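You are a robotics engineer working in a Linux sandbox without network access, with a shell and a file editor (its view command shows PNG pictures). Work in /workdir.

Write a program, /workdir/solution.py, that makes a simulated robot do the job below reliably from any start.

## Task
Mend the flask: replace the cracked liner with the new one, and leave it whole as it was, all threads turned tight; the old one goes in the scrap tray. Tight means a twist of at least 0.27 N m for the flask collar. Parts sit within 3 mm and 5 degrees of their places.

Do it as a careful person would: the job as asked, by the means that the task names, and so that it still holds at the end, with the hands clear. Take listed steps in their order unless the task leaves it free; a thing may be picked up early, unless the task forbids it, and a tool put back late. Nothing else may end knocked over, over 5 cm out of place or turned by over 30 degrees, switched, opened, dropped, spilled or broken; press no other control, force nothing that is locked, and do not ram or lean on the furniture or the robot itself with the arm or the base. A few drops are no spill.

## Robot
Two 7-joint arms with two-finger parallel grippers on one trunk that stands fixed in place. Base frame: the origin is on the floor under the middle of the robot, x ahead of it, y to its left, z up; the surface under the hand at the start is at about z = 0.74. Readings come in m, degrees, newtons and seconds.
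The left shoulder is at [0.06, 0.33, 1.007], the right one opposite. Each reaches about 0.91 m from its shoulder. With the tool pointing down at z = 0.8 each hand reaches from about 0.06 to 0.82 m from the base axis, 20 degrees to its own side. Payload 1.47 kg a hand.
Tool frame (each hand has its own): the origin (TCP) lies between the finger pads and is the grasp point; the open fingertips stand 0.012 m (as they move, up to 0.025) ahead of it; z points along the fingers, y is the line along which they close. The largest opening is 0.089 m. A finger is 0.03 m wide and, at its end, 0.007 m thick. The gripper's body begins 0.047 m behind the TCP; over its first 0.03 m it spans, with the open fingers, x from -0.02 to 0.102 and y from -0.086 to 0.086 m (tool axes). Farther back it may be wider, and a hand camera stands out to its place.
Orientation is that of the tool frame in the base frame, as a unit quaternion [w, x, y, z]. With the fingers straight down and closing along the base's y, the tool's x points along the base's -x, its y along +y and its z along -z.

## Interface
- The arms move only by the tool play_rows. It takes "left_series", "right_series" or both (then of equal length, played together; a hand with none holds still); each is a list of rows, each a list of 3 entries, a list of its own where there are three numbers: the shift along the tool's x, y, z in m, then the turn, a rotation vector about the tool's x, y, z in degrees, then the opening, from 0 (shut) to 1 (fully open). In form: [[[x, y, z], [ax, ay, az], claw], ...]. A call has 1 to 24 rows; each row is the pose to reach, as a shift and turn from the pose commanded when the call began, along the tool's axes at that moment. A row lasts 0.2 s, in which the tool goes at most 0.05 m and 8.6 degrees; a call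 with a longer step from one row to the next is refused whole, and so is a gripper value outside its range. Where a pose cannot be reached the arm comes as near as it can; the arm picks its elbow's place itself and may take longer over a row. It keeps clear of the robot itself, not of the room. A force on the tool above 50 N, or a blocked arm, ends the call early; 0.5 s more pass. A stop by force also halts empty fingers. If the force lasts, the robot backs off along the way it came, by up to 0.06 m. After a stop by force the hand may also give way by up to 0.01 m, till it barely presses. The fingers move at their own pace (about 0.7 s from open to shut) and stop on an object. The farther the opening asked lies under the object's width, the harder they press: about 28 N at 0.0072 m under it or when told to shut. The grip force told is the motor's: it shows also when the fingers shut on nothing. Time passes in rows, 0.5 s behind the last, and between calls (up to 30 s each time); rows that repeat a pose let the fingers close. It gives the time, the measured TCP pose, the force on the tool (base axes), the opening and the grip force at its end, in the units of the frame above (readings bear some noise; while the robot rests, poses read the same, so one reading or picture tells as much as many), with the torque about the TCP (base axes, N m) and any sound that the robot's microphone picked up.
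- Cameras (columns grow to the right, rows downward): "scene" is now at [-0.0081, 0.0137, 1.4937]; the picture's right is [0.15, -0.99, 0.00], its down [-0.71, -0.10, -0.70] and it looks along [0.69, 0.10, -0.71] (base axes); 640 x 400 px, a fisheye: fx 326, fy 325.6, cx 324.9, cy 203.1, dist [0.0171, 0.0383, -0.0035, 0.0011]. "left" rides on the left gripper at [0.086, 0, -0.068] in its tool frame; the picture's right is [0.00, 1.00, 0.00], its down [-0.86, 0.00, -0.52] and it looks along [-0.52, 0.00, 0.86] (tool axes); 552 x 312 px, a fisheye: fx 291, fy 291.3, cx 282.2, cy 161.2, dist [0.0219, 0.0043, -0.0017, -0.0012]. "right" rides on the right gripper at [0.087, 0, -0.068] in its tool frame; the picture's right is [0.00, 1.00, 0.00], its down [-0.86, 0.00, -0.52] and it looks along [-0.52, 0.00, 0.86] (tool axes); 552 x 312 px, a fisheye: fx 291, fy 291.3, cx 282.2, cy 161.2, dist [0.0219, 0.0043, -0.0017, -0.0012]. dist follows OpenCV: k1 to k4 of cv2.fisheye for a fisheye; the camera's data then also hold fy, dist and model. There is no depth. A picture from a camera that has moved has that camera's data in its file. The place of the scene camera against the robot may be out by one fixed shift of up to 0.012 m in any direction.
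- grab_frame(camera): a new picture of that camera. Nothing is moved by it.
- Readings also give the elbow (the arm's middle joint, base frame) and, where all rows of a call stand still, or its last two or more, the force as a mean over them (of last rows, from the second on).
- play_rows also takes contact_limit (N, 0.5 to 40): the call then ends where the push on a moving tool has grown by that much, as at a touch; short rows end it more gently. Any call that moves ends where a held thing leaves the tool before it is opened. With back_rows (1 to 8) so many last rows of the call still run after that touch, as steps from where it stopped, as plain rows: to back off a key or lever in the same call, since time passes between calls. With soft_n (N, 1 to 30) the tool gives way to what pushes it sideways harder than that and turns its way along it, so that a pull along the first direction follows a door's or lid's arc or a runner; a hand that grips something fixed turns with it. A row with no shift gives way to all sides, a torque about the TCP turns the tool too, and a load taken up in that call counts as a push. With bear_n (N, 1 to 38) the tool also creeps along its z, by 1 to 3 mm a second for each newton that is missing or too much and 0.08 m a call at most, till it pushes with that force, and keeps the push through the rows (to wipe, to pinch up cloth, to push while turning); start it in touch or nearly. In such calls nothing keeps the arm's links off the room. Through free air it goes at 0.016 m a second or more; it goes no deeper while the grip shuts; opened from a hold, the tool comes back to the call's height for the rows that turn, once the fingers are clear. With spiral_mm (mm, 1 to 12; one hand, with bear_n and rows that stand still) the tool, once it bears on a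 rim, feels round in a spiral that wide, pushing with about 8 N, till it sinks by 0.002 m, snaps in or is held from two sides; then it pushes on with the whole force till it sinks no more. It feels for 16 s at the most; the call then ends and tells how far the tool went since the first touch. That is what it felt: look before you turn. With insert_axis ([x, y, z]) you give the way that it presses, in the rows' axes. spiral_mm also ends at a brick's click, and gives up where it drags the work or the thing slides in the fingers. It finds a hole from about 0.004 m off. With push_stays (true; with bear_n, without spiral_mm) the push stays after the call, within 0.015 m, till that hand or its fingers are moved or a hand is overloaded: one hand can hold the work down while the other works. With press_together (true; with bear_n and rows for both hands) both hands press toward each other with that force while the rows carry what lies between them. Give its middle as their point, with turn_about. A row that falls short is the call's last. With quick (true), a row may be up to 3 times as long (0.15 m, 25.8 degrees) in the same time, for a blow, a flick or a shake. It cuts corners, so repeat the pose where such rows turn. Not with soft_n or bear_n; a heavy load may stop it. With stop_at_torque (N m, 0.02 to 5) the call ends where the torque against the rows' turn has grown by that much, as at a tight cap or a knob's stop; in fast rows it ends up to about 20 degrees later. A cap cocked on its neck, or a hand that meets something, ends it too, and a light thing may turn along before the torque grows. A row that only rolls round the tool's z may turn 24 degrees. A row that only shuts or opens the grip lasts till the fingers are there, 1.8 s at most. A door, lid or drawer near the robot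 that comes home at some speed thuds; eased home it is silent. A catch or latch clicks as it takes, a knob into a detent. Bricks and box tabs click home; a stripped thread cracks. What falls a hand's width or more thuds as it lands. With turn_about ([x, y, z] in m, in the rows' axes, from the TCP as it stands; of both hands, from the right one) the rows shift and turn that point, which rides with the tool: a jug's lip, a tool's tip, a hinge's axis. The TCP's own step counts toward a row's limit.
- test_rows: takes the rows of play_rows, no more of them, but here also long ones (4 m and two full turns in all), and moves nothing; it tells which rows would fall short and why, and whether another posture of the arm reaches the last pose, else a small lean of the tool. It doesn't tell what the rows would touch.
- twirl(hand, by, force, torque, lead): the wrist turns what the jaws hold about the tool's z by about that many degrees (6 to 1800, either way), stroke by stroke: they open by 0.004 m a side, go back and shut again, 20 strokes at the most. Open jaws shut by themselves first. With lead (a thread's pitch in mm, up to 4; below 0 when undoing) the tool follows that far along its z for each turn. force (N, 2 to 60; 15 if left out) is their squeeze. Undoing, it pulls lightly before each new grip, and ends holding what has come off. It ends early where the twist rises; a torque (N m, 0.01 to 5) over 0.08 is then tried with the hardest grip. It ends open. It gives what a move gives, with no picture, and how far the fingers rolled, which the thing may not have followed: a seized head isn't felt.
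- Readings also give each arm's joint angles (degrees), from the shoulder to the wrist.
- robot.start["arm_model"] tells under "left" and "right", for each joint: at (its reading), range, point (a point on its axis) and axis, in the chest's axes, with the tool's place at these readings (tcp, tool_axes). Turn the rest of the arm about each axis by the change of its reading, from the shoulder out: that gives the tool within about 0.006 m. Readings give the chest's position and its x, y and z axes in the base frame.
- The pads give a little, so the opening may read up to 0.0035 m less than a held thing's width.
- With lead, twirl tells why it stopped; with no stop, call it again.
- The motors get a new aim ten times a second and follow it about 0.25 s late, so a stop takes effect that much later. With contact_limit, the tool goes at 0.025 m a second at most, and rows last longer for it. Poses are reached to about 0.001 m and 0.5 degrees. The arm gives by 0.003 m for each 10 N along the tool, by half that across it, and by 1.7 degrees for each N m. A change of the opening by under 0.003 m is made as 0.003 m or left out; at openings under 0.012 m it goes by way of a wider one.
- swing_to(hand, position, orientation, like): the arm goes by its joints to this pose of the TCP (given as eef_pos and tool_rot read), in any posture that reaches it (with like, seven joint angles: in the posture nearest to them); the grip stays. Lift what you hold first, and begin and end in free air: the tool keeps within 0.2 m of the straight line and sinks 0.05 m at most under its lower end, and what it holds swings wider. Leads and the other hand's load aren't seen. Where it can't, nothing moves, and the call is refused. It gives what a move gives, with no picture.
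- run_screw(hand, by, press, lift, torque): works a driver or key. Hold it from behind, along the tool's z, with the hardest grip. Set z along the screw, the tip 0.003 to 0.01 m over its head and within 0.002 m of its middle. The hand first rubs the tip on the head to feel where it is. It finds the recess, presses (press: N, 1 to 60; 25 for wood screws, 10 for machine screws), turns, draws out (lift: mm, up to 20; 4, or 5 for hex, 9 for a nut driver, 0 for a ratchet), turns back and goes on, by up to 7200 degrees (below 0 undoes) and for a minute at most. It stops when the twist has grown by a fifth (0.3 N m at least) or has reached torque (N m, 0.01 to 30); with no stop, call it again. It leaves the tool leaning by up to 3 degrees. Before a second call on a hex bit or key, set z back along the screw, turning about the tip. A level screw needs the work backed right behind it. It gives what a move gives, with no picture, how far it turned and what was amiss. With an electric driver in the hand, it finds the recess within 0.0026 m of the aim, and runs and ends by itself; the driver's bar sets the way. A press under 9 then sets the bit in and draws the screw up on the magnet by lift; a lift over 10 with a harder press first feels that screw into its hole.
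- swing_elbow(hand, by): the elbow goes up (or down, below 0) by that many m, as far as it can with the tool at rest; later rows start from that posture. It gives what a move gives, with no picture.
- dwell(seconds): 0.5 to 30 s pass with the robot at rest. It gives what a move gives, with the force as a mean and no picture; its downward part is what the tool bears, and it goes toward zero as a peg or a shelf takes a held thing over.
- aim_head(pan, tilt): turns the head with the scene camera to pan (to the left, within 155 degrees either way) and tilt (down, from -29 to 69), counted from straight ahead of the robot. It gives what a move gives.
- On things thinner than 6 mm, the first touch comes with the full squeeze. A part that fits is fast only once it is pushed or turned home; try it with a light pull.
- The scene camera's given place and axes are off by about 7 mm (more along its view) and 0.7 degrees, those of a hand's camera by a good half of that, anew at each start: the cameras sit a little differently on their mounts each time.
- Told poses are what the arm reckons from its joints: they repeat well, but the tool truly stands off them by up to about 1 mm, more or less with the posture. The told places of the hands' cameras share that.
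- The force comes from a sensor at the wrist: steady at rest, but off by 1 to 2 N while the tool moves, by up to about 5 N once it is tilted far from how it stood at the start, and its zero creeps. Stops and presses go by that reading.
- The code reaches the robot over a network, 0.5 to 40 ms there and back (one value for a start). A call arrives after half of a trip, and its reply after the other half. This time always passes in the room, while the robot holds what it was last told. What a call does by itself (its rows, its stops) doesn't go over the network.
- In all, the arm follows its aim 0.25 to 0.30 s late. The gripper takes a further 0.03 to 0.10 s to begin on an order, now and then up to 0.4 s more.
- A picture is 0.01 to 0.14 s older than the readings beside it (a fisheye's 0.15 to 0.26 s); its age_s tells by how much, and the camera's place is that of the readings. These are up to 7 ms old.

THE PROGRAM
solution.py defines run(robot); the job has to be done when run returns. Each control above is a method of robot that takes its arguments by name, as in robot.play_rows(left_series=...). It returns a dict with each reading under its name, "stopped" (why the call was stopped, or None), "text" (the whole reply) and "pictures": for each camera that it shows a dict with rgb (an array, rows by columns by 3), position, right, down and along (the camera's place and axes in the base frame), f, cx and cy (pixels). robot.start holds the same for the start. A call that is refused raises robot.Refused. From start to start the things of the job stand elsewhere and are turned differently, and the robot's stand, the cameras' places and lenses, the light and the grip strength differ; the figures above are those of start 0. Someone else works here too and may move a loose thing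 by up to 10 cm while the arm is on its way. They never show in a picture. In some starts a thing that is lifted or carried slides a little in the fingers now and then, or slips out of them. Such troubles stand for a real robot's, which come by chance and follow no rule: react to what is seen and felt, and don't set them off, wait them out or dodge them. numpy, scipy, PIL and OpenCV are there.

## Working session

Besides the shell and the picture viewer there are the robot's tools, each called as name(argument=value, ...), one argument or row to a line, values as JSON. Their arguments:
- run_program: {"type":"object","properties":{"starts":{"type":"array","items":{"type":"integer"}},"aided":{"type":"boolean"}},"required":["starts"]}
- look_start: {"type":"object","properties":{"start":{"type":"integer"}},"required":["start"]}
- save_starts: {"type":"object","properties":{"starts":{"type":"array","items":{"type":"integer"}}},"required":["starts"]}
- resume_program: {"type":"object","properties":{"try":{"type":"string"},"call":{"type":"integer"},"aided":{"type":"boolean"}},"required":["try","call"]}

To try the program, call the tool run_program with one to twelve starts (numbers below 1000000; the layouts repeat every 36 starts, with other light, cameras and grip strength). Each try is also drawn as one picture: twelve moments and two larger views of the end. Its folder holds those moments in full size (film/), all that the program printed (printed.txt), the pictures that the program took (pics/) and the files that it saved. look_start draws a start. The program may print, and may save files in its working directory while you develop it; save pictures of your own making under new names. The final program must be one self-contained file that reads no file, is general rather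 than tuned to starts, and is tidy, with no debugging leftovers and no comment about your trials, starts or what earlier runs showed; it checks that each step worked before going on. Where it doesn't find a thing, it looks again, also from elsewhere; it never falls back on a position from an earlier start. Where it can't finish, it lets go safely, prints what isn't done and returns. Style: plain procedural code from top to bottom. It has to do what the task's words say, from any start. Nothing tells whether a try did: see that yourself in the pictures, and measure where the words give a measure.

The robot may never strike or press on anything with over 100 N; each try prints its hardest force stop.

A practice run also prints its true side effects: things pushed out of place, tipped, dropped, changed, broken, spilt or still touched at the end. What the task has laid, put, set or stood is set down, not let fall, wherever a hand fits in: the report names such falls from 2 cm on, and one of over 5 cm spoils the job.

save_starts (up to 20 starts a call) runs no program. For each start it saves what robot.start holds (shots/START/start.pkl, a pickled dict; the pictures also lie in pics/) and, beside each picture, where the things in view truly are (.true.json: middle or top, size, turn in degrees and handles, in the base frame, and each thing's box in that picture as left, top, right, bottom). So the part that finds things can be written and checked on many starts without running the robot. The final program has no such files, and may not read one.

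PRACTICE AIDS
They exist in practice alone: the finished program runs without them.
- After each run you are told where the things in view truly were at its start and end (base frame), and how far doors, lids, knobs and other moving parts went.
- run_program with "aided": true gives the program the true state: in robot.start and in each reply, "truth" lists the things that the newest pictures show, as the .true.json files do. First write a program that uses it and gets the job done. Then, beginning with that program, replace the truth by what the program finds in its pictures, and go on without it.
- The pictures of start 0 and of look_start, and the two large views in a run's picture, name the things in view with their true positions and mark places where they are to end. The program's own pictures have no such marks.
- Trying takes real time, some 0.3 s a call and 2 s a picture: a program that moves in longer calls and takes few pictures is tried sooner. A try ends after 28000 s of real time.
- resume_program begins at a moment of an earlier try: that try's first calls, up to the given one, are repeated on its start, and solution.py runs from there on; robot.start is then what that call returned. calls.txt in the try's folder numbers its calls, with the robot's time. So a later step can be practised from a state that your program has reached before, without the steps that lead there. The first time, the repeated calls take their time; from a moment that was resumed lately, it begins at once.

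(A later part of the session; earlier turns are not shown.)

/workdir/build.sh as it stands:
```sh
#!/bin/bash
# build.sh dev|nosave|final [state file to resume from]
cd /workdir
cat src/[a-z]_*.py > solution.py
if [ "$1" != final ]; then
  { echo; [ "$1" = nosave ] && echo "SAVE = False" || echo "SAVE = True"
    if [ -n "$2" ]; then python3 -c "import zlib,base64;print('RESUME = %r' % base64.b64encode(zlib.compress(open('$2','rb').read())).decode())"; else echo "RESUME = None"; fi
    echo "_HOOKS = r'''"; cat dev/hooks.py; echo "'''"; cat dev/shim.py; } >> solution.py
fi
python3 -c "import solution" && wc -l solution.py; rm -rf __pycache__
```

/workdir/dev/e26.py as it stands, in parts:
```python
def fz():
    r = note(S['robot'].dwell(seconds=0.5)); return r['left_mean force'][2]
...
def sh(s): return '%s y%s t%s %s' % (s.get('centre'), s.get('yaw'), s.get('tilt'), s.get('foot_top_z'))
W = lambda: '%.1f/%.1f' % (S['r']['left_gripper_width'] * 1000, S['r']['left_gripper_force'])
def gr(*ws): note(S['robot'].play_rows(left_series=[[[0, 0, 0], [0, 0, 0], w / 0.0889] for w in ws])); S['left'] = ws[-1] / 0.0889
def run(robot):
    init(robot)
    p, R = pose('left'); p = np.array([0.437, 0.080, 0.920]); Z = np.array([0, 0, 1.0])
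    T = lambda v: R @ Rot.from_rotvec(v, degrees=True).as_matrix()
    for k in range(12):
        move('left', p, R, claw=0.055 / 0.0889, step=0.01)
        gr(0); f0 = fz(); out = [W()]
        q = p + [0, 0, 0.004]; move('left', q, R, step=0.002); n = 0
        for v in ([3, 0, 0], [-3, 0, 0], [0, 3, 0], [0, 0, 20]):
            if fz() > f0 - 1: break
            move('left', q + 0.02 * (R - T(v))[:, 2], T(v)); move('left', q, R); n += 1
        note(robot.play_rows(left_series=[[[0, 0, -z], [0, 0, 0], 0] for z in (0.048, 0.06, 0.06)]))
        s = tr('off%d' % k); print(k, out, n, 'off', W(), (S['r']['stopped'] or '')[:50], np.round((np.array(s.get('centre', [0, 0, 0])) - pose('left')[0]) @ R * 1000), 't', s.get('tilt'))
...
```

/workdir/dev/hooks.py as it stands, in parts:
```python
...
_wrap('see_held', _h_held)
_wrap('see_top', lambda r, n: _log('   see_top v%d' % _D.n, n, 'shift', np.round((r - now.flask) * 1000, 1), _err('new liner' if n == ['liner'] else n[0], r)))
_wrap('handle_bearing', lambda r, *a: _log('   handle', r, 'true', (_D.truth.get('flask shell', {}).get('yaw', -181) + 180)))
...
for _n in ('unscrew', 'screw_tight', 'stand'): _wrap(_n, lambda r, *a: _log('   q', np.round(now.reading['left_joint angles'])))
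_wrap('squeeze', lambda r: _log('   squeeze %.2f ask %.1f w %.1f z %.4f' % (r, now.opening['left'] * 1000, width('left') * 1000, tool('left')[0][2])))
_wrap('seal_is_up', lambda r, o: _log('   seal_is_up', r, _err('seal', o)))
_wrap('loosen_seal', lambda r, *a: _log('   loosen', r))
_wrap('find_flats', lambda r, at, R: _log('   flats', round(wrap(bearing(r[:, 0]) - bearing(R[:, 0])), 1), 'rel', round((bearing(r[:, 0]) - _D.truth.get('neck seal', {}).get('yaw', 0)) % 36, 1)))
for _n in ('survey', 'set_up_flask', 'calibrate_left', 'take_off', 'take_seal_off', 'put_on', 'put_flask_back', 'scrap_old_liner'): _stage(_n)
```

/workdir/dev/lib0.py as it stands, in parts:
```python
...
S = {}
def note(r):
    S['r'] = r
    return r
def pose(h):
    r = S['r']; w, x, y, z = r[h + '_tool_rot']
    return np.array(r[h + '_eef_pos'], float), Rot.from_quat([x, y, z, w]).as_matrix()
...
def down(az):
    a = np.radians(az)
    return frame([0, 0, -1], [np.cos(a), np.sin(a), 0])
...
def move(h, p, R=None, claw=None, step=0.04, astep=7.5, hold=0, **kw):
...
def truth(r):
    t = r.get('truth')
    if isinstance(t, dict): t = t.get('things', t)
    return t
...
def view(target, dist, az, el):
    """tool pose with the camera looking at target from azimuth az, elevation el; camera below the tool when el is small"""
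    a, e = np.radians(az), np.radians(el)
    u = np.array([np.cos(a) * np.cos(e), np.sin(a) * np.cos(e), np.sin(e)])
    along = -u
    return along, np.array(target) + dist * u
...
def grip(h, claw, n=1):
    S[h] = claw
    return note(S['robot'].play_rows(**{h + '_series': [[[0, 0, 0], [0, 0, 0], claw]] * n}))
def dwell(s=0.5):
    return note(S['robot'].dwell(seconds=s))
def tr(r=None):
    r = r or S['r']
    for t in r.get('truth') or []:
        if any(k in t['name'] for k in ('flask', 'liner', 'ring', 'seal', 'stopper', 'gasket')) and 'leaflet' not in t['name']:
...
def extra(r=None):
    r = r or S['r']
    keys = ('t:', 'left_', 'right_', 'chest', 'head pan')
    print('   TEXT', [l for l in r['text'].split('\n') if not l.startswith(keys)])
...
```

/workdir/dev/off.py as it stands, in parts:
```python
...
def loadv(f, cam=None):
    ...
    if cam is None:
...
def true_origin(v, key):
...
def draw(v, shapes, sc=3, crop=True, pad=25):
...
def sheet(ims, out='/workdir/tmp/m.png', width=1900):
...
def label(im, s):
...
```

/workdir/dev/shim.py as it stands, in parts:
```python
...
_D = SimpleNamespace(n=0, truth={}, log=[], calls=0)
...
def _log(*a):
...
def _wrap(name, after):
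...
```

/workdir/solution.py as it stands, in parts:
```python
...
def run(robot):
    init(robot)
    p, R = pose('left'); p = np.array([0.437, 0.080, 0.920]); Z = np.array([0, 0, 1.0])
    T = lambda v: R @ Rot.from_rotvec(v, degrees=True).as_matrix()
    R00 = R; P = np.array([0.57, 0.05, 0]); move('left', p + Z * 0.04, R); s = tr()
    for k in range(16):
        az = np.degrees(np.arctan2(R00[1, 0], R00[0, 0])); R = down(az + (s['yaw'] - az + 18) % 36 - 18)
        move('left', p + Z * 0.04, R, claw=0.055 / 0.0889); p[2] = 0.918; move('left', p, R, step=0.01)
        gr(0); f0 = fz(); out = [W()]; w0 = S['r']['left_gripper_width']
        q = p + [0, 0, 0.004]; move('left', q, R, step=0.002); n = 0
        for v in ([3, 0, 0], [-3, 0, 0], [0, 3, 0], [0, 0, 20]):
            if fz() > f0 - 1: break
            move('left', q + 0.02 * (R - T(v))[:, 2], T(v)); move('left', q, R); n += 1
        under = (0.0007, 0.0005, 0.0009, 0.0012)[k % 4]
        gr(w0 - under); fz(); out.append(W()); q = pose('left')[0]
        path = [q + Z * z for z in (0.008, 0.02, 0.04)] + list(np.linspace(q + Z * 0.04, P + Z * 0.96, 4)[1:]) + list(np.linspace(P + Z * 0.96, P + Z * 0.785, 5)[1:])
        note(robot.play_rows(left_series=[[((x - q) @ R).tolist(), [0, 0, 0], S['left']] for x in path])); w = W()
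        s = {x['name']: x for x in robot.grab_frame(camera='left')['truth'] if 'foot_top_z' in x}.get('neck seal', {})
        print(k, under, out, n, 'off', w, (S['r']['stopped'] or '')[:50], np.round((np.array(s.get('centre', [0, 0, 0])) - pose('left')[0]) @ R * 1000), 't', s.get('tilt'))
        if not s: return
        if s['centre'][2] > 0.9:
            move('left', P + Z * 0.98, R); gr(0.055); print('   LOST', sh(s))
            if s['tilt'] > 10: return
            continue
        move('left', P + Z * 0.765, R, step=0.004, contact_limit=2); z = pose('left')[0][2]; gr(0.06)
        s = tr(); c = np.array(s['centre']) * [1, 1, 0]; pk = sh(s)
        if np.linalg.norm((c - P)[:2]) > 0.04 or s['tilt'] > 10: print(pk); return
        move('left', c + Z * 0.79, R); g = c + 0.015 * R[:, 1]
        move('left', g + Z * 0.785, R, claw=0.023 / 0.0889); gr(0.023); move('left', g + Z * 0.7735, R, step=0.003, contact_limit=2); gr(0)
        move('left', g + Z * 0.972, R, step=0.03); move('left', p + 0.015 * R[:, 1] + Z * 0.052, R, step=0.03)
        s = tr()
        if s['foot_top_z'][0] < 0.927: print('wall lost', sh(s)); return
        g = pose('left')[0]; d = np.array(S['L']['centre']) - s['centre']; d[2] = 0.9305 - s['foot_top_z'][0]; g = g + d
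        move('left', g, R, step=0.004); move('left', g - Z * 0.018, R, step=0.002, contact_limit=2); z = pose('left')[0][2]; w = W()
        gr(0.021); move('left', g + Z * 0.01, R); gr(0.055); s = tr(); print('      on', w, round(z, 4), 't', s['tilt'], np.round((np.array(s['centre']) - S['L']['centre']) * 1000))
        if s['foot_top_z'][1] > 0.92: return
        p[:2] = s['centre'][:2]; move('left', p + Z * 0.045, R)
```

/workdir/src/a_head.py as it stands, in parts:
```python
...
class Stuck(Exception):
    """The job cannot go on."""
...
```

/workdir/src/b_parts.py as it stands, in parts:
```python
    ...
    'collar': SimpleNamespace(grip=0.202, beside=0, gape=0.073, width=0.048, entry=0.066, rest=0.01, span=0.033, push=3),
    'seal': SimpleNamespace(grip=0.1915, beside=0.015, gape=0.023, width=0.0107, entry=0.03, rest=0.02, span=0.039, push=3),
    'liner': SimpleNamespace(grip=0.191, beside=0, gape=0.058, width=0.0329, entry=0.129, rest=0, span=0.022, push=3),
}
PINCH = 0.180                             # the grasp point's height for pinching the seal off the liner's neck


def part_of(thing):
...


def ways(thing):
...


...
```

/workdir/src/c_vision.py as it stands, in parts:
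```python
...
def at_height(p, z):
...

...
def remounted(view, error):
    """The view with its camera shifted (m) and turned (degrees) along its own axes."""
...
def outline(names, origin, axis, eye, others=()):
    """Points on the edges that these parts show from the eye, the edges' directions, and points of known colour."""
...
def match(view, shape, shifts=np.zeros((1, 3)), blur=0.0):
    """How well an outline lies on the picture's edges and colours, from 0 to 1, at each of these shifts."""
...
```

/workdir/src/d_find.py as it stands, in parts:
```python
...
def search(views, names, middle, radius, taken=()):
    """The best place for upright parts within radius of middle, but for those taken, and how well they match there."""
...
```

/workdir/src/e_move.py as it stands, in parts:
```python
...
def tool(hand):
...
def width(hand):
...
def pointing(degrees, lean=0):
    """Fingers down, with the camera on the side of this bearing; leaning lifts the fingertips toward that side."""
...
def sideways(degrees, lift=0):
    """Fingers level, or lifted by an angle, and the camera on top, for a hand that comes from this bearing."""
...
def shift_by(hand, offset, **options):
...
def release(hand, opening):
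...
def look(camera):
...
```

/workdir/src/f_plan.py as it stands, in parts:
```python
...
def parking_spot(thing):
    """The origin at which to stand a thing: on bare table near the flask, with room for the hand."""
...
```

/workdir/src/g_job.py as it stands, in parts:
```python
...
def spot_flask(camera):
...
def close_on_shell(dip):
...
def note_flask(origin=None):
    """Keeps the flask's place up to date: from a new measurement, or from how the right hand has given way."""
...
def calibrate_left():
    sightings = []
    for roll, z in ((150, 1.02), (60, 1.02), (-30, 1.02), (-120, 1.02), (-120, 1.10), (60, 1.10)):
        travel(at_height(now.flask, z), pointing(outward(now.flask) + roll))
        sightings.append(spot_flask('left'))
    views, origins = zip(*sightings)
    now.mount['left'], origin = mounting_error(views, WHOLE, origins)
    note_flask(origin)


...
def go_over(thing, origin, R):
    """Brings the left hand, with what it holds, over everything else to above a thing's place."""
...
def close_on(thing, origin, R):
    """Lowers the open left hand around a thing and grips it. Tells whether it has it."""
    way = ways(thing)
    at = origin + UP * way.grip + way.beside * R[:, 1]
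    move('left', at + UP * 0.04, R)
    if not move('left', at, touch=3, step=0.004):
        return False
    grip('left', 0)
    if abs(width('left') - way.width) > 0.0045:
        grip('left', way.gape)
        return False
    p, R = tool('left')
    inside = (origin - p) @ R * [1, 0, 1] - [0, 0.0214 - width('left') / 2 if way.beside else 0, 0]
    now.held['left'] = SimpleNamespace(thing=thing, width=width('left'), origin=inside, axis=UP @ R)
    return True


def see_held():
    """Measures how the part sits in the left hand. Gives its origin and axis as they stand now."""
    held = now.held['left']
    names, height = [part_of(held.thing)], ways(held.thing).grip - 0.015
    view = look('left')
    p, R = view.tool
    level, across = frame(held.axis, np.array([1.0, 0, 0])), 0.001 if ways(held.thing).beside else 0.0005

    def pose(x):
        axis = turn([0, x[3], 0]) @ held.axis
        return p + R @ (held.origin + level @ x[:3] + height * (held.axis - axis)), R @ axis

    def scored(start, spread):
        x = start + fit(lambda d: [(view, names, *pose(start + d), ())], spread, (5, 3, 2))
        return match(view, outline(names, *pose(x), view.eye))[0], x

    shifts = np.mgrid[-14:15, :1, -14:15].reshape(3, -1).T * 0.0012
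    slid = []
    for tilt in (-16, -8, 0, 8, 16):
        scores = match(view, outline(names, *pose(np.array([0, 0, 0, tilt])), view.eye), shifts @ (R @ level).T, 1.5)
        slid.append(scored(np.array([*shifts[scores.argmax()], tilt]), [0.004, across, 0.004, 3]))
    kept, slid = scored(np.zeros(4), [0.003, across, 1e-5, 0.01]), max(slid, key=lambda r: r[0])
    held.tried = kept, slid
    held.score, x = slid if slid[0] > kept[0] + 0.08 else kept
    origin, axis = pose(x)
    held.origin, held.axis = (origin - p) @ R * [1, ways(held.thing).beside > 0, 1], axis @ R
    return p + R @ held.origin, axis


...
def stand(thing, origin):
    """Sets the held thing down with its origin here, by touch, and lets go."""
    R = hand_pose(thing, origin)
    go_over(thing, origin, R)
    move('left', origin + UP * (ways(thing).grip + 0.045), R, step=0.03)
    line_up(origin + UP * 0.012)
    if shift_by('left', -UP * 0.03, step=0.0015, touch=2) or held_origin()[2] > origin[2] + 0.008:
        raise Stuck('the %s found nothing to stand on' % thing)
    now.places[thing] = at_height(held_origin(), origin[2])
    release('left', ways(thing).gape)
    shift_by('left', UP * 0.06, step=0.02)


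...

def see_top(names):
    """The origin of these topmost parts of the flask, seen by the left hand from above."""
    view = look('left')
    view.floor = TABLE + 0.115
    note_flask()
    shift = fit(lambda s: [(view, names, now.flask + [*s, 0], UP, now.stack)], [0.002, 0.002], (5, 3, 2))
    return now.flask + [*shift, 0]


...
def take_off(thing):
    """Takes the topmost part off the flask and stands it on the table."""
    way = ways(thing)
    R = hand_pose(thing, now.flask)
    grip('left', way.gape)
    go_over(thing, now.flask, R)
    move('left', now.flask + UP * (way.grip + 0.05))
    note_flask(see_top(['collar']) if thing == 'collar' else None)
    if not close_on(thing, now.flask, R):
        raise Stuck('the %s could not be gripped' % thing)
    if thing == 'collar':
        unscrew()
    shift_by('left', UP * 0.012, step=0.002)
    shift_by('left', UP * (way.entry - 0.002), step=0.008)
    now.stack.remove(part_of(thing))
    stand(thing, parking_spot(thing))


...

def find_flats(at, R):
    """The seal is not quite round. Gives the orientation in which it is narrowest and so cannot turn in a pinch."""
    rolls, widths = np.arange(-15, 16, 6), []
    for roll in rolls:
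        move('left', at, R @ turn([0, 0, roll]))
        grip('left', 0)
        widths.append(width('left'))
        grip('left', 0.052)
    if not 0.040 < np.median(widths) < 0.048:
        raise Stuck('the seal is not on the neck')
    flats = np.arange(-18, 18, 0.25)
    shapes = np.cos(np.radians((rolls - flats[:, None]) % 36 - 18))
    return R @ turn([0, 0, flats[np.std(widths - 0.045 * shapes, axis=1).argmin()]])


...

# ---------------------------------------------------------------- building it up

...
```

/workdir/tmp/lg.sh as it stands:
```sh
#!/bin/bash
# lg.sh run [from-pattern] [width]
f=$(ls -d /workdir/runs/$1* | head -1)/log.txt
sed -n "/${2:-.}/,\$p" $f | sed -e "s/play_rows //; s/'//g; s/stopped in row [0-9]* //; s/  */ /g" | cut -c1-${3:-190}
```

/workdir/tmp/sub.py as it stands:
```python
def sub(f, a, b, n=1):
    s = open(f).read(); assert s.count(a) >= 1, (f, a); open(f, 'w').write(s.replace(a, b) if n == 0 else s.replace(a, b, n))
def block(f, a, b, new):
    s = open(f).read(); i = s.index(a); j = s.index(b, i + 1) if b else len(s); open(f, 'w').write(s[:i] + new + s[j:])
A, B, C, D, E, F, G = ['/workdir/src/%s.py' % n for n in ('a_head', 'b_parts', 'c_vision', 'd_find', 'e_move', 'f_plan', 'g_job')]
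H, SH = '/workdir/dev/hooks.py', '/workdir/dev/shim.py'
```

```bash
cd /workdir
python3 - <<'EOF'
s = open('dev/e26.py').read()
a = s.index("    for k in range(12):")
s = s[:a] + '''    P = np.array([0.57, 0.05, 0]); move('left', p + Z * 0.04, R); s = tr()
    def tilt(c, v, **kw):
        Q = T(v); move('left', c - 0.016 * Q[:, 2], Q, astep=1, **kw)
    for k, (h, v) in enumerate(((0.018, [7, 0, 0]), (0.019, [-7, 0, 0]), (0.020, [0, 8, 0]), (0.021, [9, 0, 0]), (0.019, [5, 0, 0]), (0.022, [0, -10, 0]), (0.019, [12, 0, 0]))):
        move('left', p + Z * 0.04, R, claw=0.055 / 0.0889); move('left', p, R, step=0.004, contact_limit=3)
        gr(0); f0 = fz(); out = [W()]; w0 = S['r']['left_gripper_width']
        q = p + [0, 0, 0.004]; move('left', q, R, step=0.002); n = 0
        for u in ([3, 0, 0], [-3, 0, 0], [0, 3, 0], [0, 0, 20], [0, 0, 0]):
            if fz() > f0 - 1: break
            move('left', q + 0.02 * (R - T(u))[:, 2], T(u)); move('left', q, R); n += 1
        else: print('wedged'); return
        gr(w0 - 0.002); out.append(W()); move('left', p + Z * h, R, step=0.002); df = fz() - f0; s = tr()
        print(k, h, v, out, n, 'up', W(), 'df %.1f' % df, sh(s), S['L']['foot_top_z'])
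        tilt(p + Z * (h - 0.016), v); s = tr('t%d' % k); print('   tilted', W(), S['r']['left_wrist_torque'], S['r']['left_mean force'], sh(s), S['L']['tilt'], S['L']['foot_top_z'])
        gr(0.055); move('left', p + Z * 0.06, R); note(robot.dwell(seconds=2)); s = tr('r%d' % k); print('   left', sh(s), S['L']['tilt'])
        if s['tilt'] > 20 or s['centre'][2] < 0.89: return
        if s['centre'][2] > 0.915:
            g = np.array(s['centre']) * [1, 1, 0] + 0.015 * R[:, 1]
            gr(0.023); move('left', g + Z * 0.96, R); move('left', g + Z * 0.9518, R, step=0.001, contact_limit=1); z = pose('left')[0][2]; gr(0); f0 = fz(); w = W()
            move('left', g + Z * 0.956, R, step=0.001); df = fz() - f0; s = tr(); print('   wall', round(z, 4), w, W(), 'df %.1f' % df, sh(s))
            if df > -1:
                move('left', g + Z * 0.966, R, step=0.002); df = fz() - f0; s = tr(); print('   off', W(), 'df %.1f' % df, sh(s))
            move('left', g + Z * 0.949, R, step=0.001, contact_limit=2); gr(0.021); move('left', g + Z * 0.97, R); gr(0.055); s = tr(); print('   back', sh(s))
            if s['centre'][2] > 0.908:
                move('left', p + Z * 0.04, R); gr(0.039); move('left', p + Z * 0.013, R, step=0.002, contact_limit=5); move('left', p + Z * 0.04, R); gr(0.055); s = tr(); print('   pressed', sh(s))
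                if s['centre'][2] > 0.908: return
        p[:2] = s['centre'][:2]
'''
open('dev/e28.py', 'w').write(s)
EOF
cat dev/lib0.py dev/e28.py > solution.py
```

```text
(no output)
```

resume_program(
  try="024_start2",
  call=130,
  aided=true,
)

```text
start 2: the program ran to its end; ended at 511 s after 186 calls; force stops 0; side effects: wj shell is still touched; picture: runs/040_start2/film.png
truly, at the start (base frame, m): flask shell middle [0.654, 0.138, 0.808], turned -61.0 degrees; new liner middle [0.608, 0.406, 0.838], turned 52.0 degrees; flask cup middle [0.664, 0.118, 0.939], turned -61.0 degrees; flask collar middle [0.664, 0.118, 0.898], turned -61.0 degrees; scrap tray top [0.667, -0.138, 0.744], turned -75.0 degrees; soap bar middle [0.44, -0.26, 0.751], turned -97.0 degrees
truly, at the end (base frame, m): flask shell middle [0.423, 0.097, 0.808], turned -52.0 degrees; new liner middle [0.608, 0.406, 0.838], turned 52.0 degrees; neck seal middle [0.438, 0.079, 0.904], turned -60.0 degrees; stopper middle [0.565, 0.221, 0.759], turned 29.0 degrees; flask cup middle [0.347, 0.247, 0.763], turned 175.0 degrees; flask collar middle [0.395, 0.352, 0.776], turned 179.0 degrees; cracked liner middle [0.437, 0.08, 0.837], turned -60.0 degrees; scrap tray top [0.667, -0.138, 0.744], turned -75.0 degrees; scrap tray middle [0.667, -0.138, 0.755], turned -75.0 degrees; soap bar middle [0.44, -0.26, 0.751], turned -97.0 degrees; flask board middle [0.606, 0.41, 0.754], turned -88.0 degrees
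0 0.018 [7, 0, 0] ['44.5/27.9', '44.5/4.9'] 1 up 44.5/4.5 df -0.3 [0.437, 0.08, 0.922] y-52.0 t0 [0.915, 0.928] [0.748, 0.926]
   tilted 44.5/5.4 [0.03, 0.09, 0.0] [0.39, -0.21, -0.07] [0.436, 0.08, 0.922] y-52.0 t7 [0.913, 0.931] 0 [0.748, 0.926]
   left [0.437, 0.079, 0.904] y-52.0 t3 [0.897, 0.911] 0
1 0.019 [-7, 0, 0] ['44.5/28.1', '44.8/5.0'] 1 up 44.8/4.7 df -0.2 [0.437, 0.079, 0.923] y-52.0 t3 [0.916, 0.93] [0.748, 0.926]
   tilted 44.8/4.9 [0.03, 0.03, 0.0] [0.02, -0.08, -0.12] [0.437, 0.079, 0.924] y-53.0 t10 [0.914, 0.935] 0 [0.748, 0.926]
   left [0.437, 0.08, 0.903] y-54.0 t3 [0.896, 0.911] 0
2 0.02 [0, 8, 0] ['44.5/28.0', '44.5/4.9'] 2 up 44.5/4.9 df -0.0 [0.437, 0.079, 0.923] y-54.0 t4 [0.915, 0.931] [0.748, 0.926]
   tilted 44.5/4.6 [0.08, 0.07, -0.01] [0.46, -0.31, -0.35] [0.436, 0.08, 0.923] y-53.0 t11 [0.912, 0.935] 0 [0.748, 0.926]
   left [0.437, 0.081, 0.903] y-54.0 t3 [0.896, 0.911] 0
3 0.021 [9, 0, 0] ['44.2/28.3', '44.2/5.0'] 1 up 44.2/3.8 df -0.2 [0.436, 0.08, 0.925] y-54.0 t2 [0.918, 0.933] [0.748, 0.926]
   tilted 44.2/5.2 [0.12, 0.03, 0.02] [0.1, -0.68, 0.17] [0.437, 0.08, 0.925] y-54.0 t7 [0.916, 0.934] 0 [0.748, 0.926]
   left [0.438, 0.078, 0.903] y-54.0 t2 [0.897, 0.91] 0
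4 0.019 [5, 0, 0] ['44.2/27.4', '44.2/4.2'] 1 up 44.2/5.1 df -0.2 [0.438, 0.078, 0.922] y-55.0 t1 [0.916, 0.929] [0.748, 0.926]
   tilted 44.2/4.8 [0.06, 0.03, 0.0] [-0.19, -0.12, -0.36] [0.438, 0.078, 0.923] y-54.0 t3 [0.916, 0.931] 0 [0.748, 0.926]
   left [0.435, 0.081, 0.904] y-55.0 t4 [0.896, 0.912] 0
5 0.022 [0, -10, 0] ['44.5/27.9', '44.5/4.8'] 1 up 44.5/4.6 df -0.1 [0.435, 0.081, 0.925] y-55.0 t5 [0.917, 0.934] [0.748, 0.926]
   tilted 44.5/5.0 [0.09, 0.03, 0.01] [0.13, -0.54, -0.25] [0.435, 0.081, 0.927] y-55.0 t12 [0.916, 0.938] 0 [0.748, 0.926]
   left [0.436, 0.081, 0.918] y-56.0 t16 [0.904, 0.933] 0
   wall 0.9518 0.0/22.7 0.0/22.6 df 0.0 [0.436, 0.081, 0.918] y-56.0 t16 [0.904, 0.933]
   off 0.0/22.5 df -0.1 [0.436, 0.081, 0.918] y-56.0 t16 [0.904, 0.933]
   back [0.436, 0.08, 0.918] y-56.0 t16 [0.904, 0.933]
   pressed [0.436, 0.08, 0.904] y-60.0 t4 [0.896, 0.912]
6 0.019 [12, 0, 0] ['43.2/27.7', '43.2/7.3'] 1 up 43.2/7.1 df -0.0 [0.436, 0.079, 0.924] y-60.0 t4 [0.916, 0.931] [0.748, 0.926]
   tilted 43.2/7.1 [0.11, 0.06, 0.02] [0.23, -0.64, -0.02] [0.436, 0.08, 0.924] y-61.0 t15 [0.911, 0.937] 0 [0.748, 0.926]
   left [0.438, 0.079, 0.904] y-60.0 t4 [0.896, 0.911] 0
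```

```bash
cd /workdir
python3 - <<'EOF'
exec(open('/workdir/tmp/sub.py').read())
sub(B, "beside=0.015", "beside=-0.015")
sub(B, "PINCH = 0.180                             # the grasp point's height for pinching the seal off the liner's neck\n", "")
sub(G, "[0, 0.0214 - width('left') / 2 if way.beside else 0, 0]", "[0, width('left') / 2 - 0.0214 if way.beside else 0, 0]")
sub(G, "[1, ways(held.thing).beside > 0, 1]", "[1, ways(held.thing).beside != 0, 1]")
block(G, 'def find_flats', '# ---------------------------------------------------------------- building', '''def right_to(z, back, lift=0, **options):
    """Moves the right hand to a height, so far short of the flask's axis."""
    R = sideways(now.side, lift)
    return move('right', at_height(now.flask, z) - back * R[:, 2], R, **options)


def take_seal_off():
    """The seal squashes in a grip once it is off the neck, so it has to leave the neck held by its wall. The right
    hand slides it up round a left finger that stands on the neck and holds the liner down."""
    way, R = ways('seal'), pointing(now.side + 90)
    note_flask()
    shell = now.held['right']
    grip('left', 0.06)
    go_over('seal', now.flask, R)
    release('right', WIDE)
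    right_to(SIDE_GRIP, 0.075)
    right_to(TABLE + 0.173, 0.075, 15)
    grip('right', 0.065)
    if not right_to(TABLE + 0.173, 0.012, 15, touch=2, step=0.004):
        raise Stuck('the right hand did not get to the seal')
    grip('right', 0.0395)
    move('left', now.flask + UP * (way.grip + 0.06) + way.beside * R[:, 1])
    neck = see_top(['liner'], TABLE + 0.18)
    grip('left', way.gape)
    at = neck + UP * (way.grip + way.rest) + way.beside * R[:, 1]
    move('left', at + UP * 0.008, step=0.01)
    move('left', at - UP * 0.006, step=0.001, touch=2)
    look('left')
    shift_by('right', UP * 0.005, step=0.001)
    look('left')
    shift_by('right', UP * 0.015, step=0.002, touch=5)
    look('left')
    grip('left', 0)
    look('left')
    release('right', 0.065)
    p, R = tool('left')
    now.held['left'] = SimpleNamespace(thing='seal', width=width('left'), axis=UP @ R,
                                       origin=np.array([0, 0.0214 - width('left') / 2, way.grip]))
    right_to(TABLE + 0.193, 0.075, 15)
    shift_by('left', UP * 0.02, step=0.003)
    grip('right', WIDE)
    right_to(SIDE_GRIP, 0.075)
    close_on_shell(0)
    now.stack.remove('seal')
    stand('seal', parking_spot('seal'))


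''')
sub(G, "def see_top(names):", "def see_top(names, floor=TABLE + 0.115):")
sub(G, "    view.floor = TABLE + 0.115\n    note_flask()\n", "    view.floor = floor\n")
sub(G, "    note_flask(see_top(['collar']) if thing == 'collar' else None)\n", "    note_flask()\n    if thing == 'collar':\n        note_flask(see_top(['collar']))\n")
block(G, "    if shift_by('left', -UP * 0.03, step=0.0015, touch=2) or", "    now.places[thing] = at_height(held", """    if shift_by('left', -UP * 0.03, step=0.0015, touch=2) or see_held()[0][2] > origin[2] + 0.008:
        raise Stuck('the %s found nothing to stand on' % thing)
""")
sub(G, "        sightings.append(spot_flask('left'))\n", "        view = look('left')\n        sightings.append((view, search([view], WHOLE, now.flask, 0.02)[0]))\n")
s = open(H).read(); s = ''.join(l for l in s.splitlines(True) if not l.startswith(("_wrap('squeeze'", "_wrap('seal_is_up'", "_wrap('loosen", "_wrap('find_flats")))
s = s.replace("lambda r, n: _log('   see_top", "lambda r, n, *a: _log('   see_top").replace("'new liner' if n == ['liner'] else", "'new liner' if n == ['liner'] and 'seal' not in now.stack else")
s = "_wrap('look', lambda r, c: _log('   look v%d' % _D.n, 'L', now.reading['left_eef_pos'], width('left'), now.reading['left_force'], 'R', now.reading['right_eef_pos'], width('right'), now.reading['right_force'], *[_D.truth.get(k, {}).get(f) for k in ('neck seal', 'cracked liner') for f in ('centre', 'tilt')]) if _ins.stack(0)[3].function == 'take_seal_off' else None)\n" + s
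open(H, 'w').write(s)
EOF
./build.sh dev runs/037_start2/state_119.pkl
```

```text
1228 solution.py
```

resume_program(
  try="037_start2",
  call=119,
  aided=true,
)

```text
start 2: the program ran to its end; ended at 748 s after 252 calls; force stops 0; side effects: none; picture: runs/041_start2/film.png
truly, at the start (base frame, m): flask shell middle [0.654, 0.138, 0.808], turned -61.0 degrees; new liner middle [0.608, 0.406, 0.838], turned 52.0 degrees; flask cup middle [0.664, 0.118, 0.939], turned -61.0 degrees; flask collar middle [0.664, 0.118, 0.898], turned -61.0 degrees; scrap tray top [0.667, -0.138, 0.744], turned -75.0 degrees; soap bar middle [0.44, -0.26, 0.751], turned -97.0 degrees
truly, at the end (base frame, m): flask shell middle [0.656, 0.137, 0.808], turned -65.0 degrees; flask cup middle [0.665, 0.117, 0.939], turned -63.0 degrees; flask collar middle [0.665, 0.117, 0.898], turned -49.0 degrees; cracked liner middle [0.605, -0.139, 0.833], turned -62.0 degrees; scrap tray top [0.667, -0.138, 0.744], turned -75.0 degrees; flask board middle [0.606, 0.41, 0.754], turned -88.0 degrees
done
```

```bash
cd /workdir; cp -r src tmp/src_v2; tmp/lg.sh 041_start2 . 215
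```

```text
 281 #119 == take_seal_off
 300 #131 see_top v21 [liner] shift [ 1.4 -0.2 0. ] err [ 2.4 -0. 0.5] tilt 0
 302 #134 [move, take_seal_off, run] [(left hand): TOUCH] L [0.4486, 0.0908, 0.9512] w 0.0227 R [0.429, 0.0715, 0.9096]
 327 #152 shell 0.0781 227 [-17. 56. 52. 141. 157. 75. 141.]
 327 #152 == stand seal [0.316 0.432 0.582]
 337 #158 held v26 seal kept 0.80 [ 0.1 -1.9 -0. 0. ] slid 0.81 [-0.3 -2. -0.6 0.8] err [0.2 0.5 0.2] tilt 0
 339 #160 [move, shift_by, stand] [(left hand): TOUCH] L [0.3038, 0.4207, 0.7739] w 0.0115 R [0.4356, 0.0783, 0.8199]
 342 #162 held v27 seal kept 0.72 [-0. -0.1 -0. 0. ] slid 0.75 [-0.4 -0.1 -0.6 1.5] err [0.5 1. 0.4] tilt 0
 345 #164 q [-18. -30. -2. 169. -2. 41. 113.]
 345 #164 == take_off old liner
 356 #171 close_on True 0.0326 28.1 [ 33. -16. 1. 152. 0. 13. 0.] [0.4, -0.3, -0.2]
 361 #173 == stand old liner [0.436 0.56 0.732]
 369 #178 held v28 old liner kept 0.62 [ 0.6 -0.6 -0. -0. ] slid 0.71 [ 1.5 0.1 -2.3 -0.6] SLID err [ 0.4 1.1 -1.9] tilt 0
 371 #180 [move, shift_by, stand] [(left hand): TOUCH] L [0.4345, 0.5593, 0.9232] w 0.0326 R [0.4355, 0.0782, 0.8199]
 374 #182 held v29 old liner kept 0.59 [-0.2 0.4 -0. -0. ] slid 0.72 [-0.6 0.1 -1.4 -0.3] SLID err [ 0.4 0.2 -3.3] tilt 1
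 377 #184 q [-10. -26. -22. 150. -22. 25. 16.]
 377 #184 == put_on new liner
 382 #190 search v30 liner 1 0.01 [0.6106 0.4072 0.741 ] score 0.80 err [2.6 1.2 0.5] tilt 0
 388 #194 close_on True 0.0323 27.6 [ -6. 4. -2. 132. -0. 15. 0.] [0.1, -0.4, 0.1]
 395 #200 held v31 new liner kept 0.65 [-1.2 0.1 -0. -0. ] slid 0.69 [-1.3 0.6 -2.9 -0.1] err [1.8 0. 0.2] tilt 0
 403 #205 [move, move, shift_by] [(left hand): TOUCH] L [0.4376, 0.0786, 0.9311] w 0.0323 R [0.435, 0.0781, 0.8197]
 409 #205 lower_in True [ 1.2 -1. -0. ]
 416 #210 [move, shift_by, press_top] [(left hand): TOUCH] L [0.4368, 0.0794, 0.9511] w 0.0218 R [0.4351, 0.078, 0.8197]
 419 #210 press_top -1.1 [0.4, -0.5, 0.3]
 422 #214 see_top v33 [liner] shift [-0.4 -0.9 0. ] err [ 1. -0.2 0.5] tilt 0
 422 #214 placed new liner err [1.3 0.7 0.5] tilt 0 R [0.4351, 0.0779, 0.8197] [1.6, -1.6, -0.4]
 422 #214 == put_on seal
 431 #220 search v34 seal 1 0.01 [0.3167 0.4322 0.582 ] score 0.92 err [0.7 1.2 0. ] tilt 0
 437 #224 close_on True 0.0115 27.8 [-23. -14. 3. 171. 2. 23. 110.] [0.3, -0.5, -0.1]
 451 #231 held v35 seal kept 0.77 [-0.6 0.3 -0. 0. ] slid 0.77 [-0.8 0.3 -0.3 0.6] err [ 0.8 -0.2 -0.3] tilt 1
 453 #235 [move, shift_by, sink] [(left hand): TOUCH] L [0.4471, 0.0671, 0.9512] w 0.0115 R [0.4351, 0.078, 0.8197]
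 456 #235 lower_in True [ 0.3 -1.9 19.9]
 459 #240 [move, shift_by, press_top] [(left hand): TOUCH] L [0.4365, 0.0781, 0.9332] w 0.0387 R [0.435, 0.0777, 0.8197]
 462 #240 press_top -0.8 [-0.1, -1.2, -0.2]
 464 #242 placed seal err [ 1.2 1.6 -34. ] tilt 0 R [0.435, 0.0777, 0.8197] [1.2, -1.2, -1.2]
 464 #242 == put_on collar
 471 #248 search v37 collar 1 0.01 [0.3969 0.3521 0.618 ] score 0.64 err [ 0.9 0.1 -0. ] tilt 0
 477 #252 close_on True 0.0486 28.1 [ -1. -10. -2. 155. -1. 35. -90.] [-0.2, -0.5, -0.2]
 485 #258 held v38 collar kept 0.65 [-0.3 0.9 -0. -0. ] slid 0.69 [-0.8 0.9 -0.5 -0.5] err [ 0. 1.1 -0. ] tilt 0
 488 #262 [move, shift_by, sink] [(left hand): TOUCH] L [0.4371, 0.0781, 0.9582] w 0.0486 R [0.435, 0.0777, 0.8197]
 492 #263 [lower_in, put_on] [the left tool went since the first touch: [-0.002, 0.0008, -0.0071], (left hand): it sank and bears again, or is held from two sides; the commanded pose is now the measured one] L [0.43
 497 #264 [move, shift_by, sink] [(left hand): TOUCH] L [0.4357, 0.0786, 0.9514] w 0.0486 R [0.435, 0.0778, 0.8197]
 498 #264 lower_in True [0.9 0. 9.2]
 498 #265 twirl [screw_tight, put_on] [fingers rolled: 950.0, strokes: 6] L [0.4362, 0.0785, 0.9448] w 0.0717 R [0.4347, 0.0779, 0.8197]
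 563 #266 twirl [screw_tight, put_on] [fingers rolled: 138.0, strokes: 3, stopped: the twist at the wrist rose to the torque asked for] L [0.4362, 0.0788, 0.9445] w 0.073 R [0.4349, 0.078, 0.8196]
 588 #266 q [ 18. -2. 16. 123. 1. 58. -48.]
 593 #271 [move, shift_by, press_top] [(left hand): TOUCH] L [0.4363, 0.0794, 0.959] w 0.0323 R [0.4349, 0.0779, 0.8196]
 596 #271 press_top 0.4 [0.2, -0.6, 0.2]
 599 #275 see_top v40 [collar] shift [0.5 0.4 0. ] err [ 1.7 0.8 -0.3] tilt 0
 599 #275 placed collar err [ 1.7 0.8 -0.3] tilt 0 R [0.4349, 0.0779, 0.8196] [1.8, -0.1, -0.7]
 599 #275 == put_on stopper
 607 #281 search v41 stopper 1 0.01 [0.5653 0.2239 0.566 ] score 0.95 err [1.3 0.9 0. ] tilt 0
 614 #285 close_on True 0.0387 27.3 [ 12. 24. 0. 118. -0. 38. -80.] [-0.2, -0.8, -0.3]
 621 #291 held v42 stopper kept 0.69 [-0.6 -0.2 -0. -0. ] slid 0.76 [-1.9 0. -1.9 -0.9] err [1.2 0.3 0. ] tilt 1
 623 #295 [move, shift_by, sink] [(left hand): TOUCH] L [0.4357, 0.0798, 0.9666] w 0.0387 R [0.4348, 0.078, 0.8197]
 626 #295 lower_in True [-0.5 0.4 6.5]
 630 #300 [move, shift_by, press_top] [(left hand): TOUCH] L [0.4365, 0.0796, 0.9821] w 0.0 R [0.4348, 0.0778, 0.8196]
 635 #301 press_top 0.4 [-7.2, 5.0, 31.3]
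 637 #303 placed stopper err [ 0.6 0.8 -25. ] tilt 1 R [0.4348, 0.0776, 0.8196] [1.8, -1.1, -1.0]
 637 #303 == put_on cup
 646 #309 search v44 cup 1 0.01 [0.3488 0.2481 0.564 ] score 0.98 err [0.8 0.1 0. ] tilt 0
 652 #313 close_on True 0.0557 28.0 [ 15. -7. 1. 164. 0. 23. 110.] [0.4, -0.7, -0.2]
 665 #320 held v45 cup kept 0.80 [-1.3 0.4 -0. 0. ] slid 0.85 [-1.8 0.4 -1.3 -0.6] err [0.8 0.5 0.3] tilt 0
 667 #324 [move, shift_by, sink] [(left hand): TOUCH] L [0.4357, 0.0786, 0.9492] w 0.0557 R [0.4346, 0.0776, 0.8196]
 671 #324 lower_in True [0.7 0.2 0.4]
 676 #329 [move, shift_by, press_top] [(left hand): TOUCH] L [0.4367, 0.0792, 0.9864] w 0.0 R [0.4347, 0.0776, 0.8196]
 681 #330 press_top -0.1 [-0.4, 0.7, 7.4]
 683 #332 placed cup err [ 1.5 0.5 -40.7] tilt 0 R [0.4349, 0.0774, 0.8196] [2.4, -1.2, -0.8]
 683 #332 == put_flask_back
 690 #337 shell 0.0781 227 [-20. 52. 56. 142. 166. 67. 140.]
 690 #337 == carry_flask [0.665 0.119 0.74 ] 217.56029470084223
 694 #340 [move, carry_flask, put_flask_back] [(right hand): TOUCH] L [0.3998, 0.5, 1.1299] w 0.0701 R [0.6601, 0.1134, 0.8194]
 699 #343 search v47 cup 1 0.005 [0.6659 0.117 0.74 ] score 0.24 err [0.9 0. 0. ] tilt 0
 712 #347 == scrap_old_liner
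 717 #352 search v48 liner 1 0.01 [0.4374 0.56 0.732 ] score 0.66 err [1.4 2. 0.5] tilt 0
 724 #356 close_on True 0.0326 28.0 [-31. -16. -0. 155. -0. 12. 0.] [0.0, -0.6, -0.3]
 730 #359 == stand old liner [ 0.606 -0.14 0.736]
 735 #363 held v49 old liner kept 0.75 [-0.6 1.1 -0. -0. ] slid 0.74 [-0.8 1. -2.2 0.1] err [ 1.8 -1.2 0.1] tilt 0
 737 #365 [move, shift_by, stand] [(left hand): TOUCH] L [0.607, -0.1402, 0.927] w 0.0326 R [0.3, -0.5503, 1.1501]
 741 #367 held v50 old liner kept 0.71 [-0.1 0.5 -0. -0. ] slid 0.73 [-0.4 0.5 -2.9 0.1] err [ 1.8 -0.5 0.3] tilt 0
 744 #369 q [ 18. 32. 29. 85. -24. 38. 14.]
```

View /workdir/runs/041_start2/film.png

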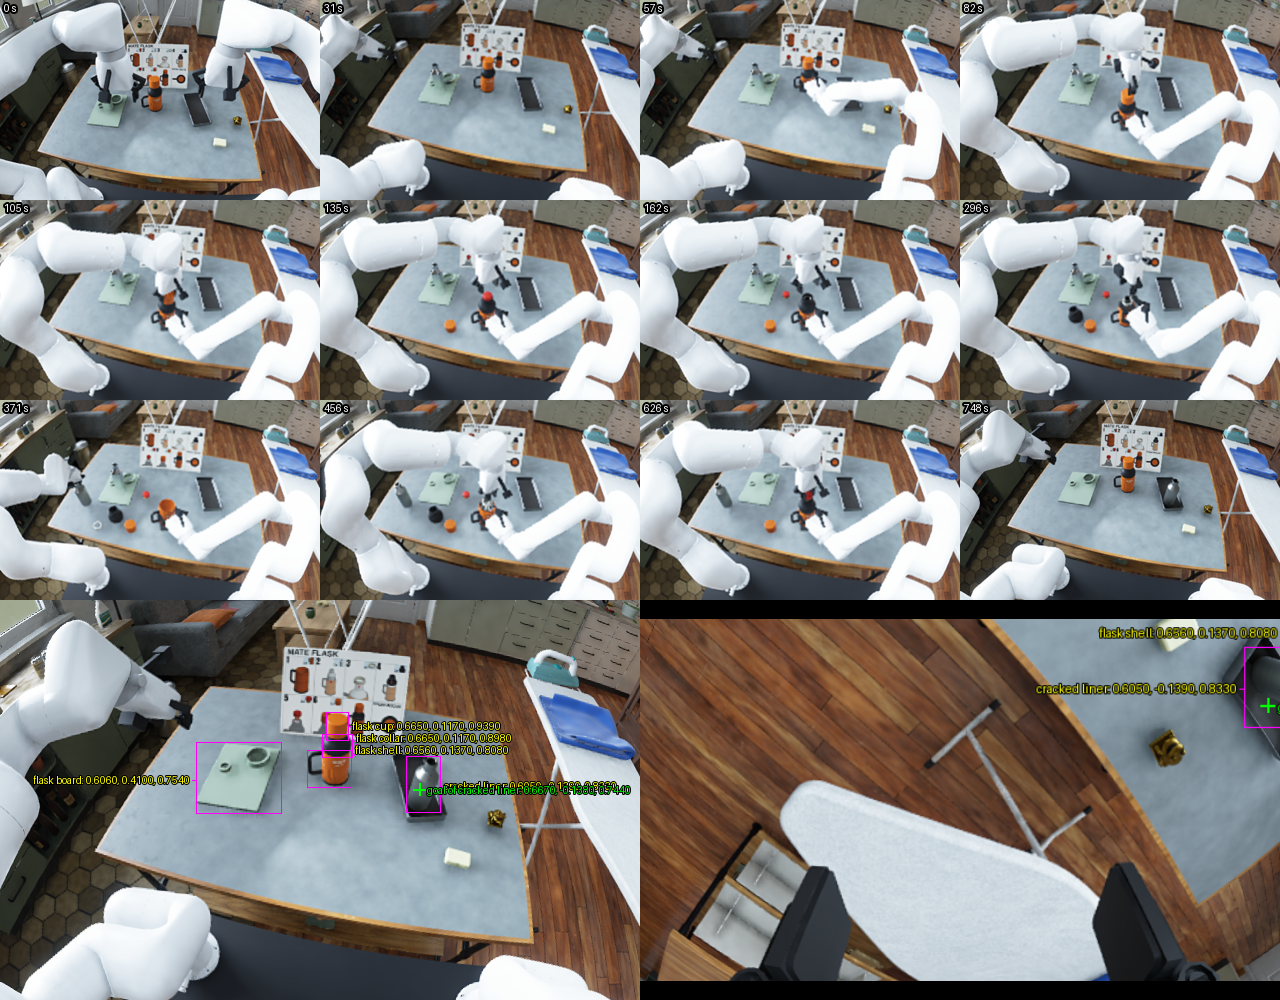

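```bash
cd /workdir
cat > tmp/ov.py <<'EOF'
# ov.py scale run:n[:thing] ... : overlay outlines, fitted near the true pose, on saved views
exec(open('/workdir/dev/off.py').read())
ims = []
for spec in sys.argv[2:]:
    run, n, *th = spec.split(':')
    v = loadv(glob.glob('/workdir/runs/%s*' % run)[0] + '/v%03d.pkl' % int(n)); st = v.extra['state']
    if v.cam != 'scene': v = remounted(v, st['mount'][v.cam]); p, R = v.tool
    ax = UP
    if th: names = [part_of({'old': 'liner', 'new': 'liner'}.get(th[0], th[0]))]; o = true_origin(v, th[0])
    elif st['held'] and v.cam == 'left':
        h = st['held']; names = [part_of(h['thing'])]; o = p + R @ h['origin']; ax = R @ h['axis']
    else:
        names = st['stack'] or WHOLE; o = true_origin(v, 'shell')
        if o is None: o = st['flask']
    x = fit(lambda d: [(v, names, o + d, ax, ())], [0.002, 0.002, 1e-5], (4, 3, 2))
    sh = outline(names, o + x, ax, v.eye)
    ims.append(label(draw(v, [sh], int(sys.argv[1]), pad=8), '%s %s %.2f' % (spec, np.round(x * 1000, 1), match(v, sh)[0])))
sheet(ims)
EOF
python3 tmp/ov.py 4 041:28 041:31 041:38 041:42 041:45 041:35 041:30:new 041:37:collar 041:41:stopper
```

```text
(no output)
```

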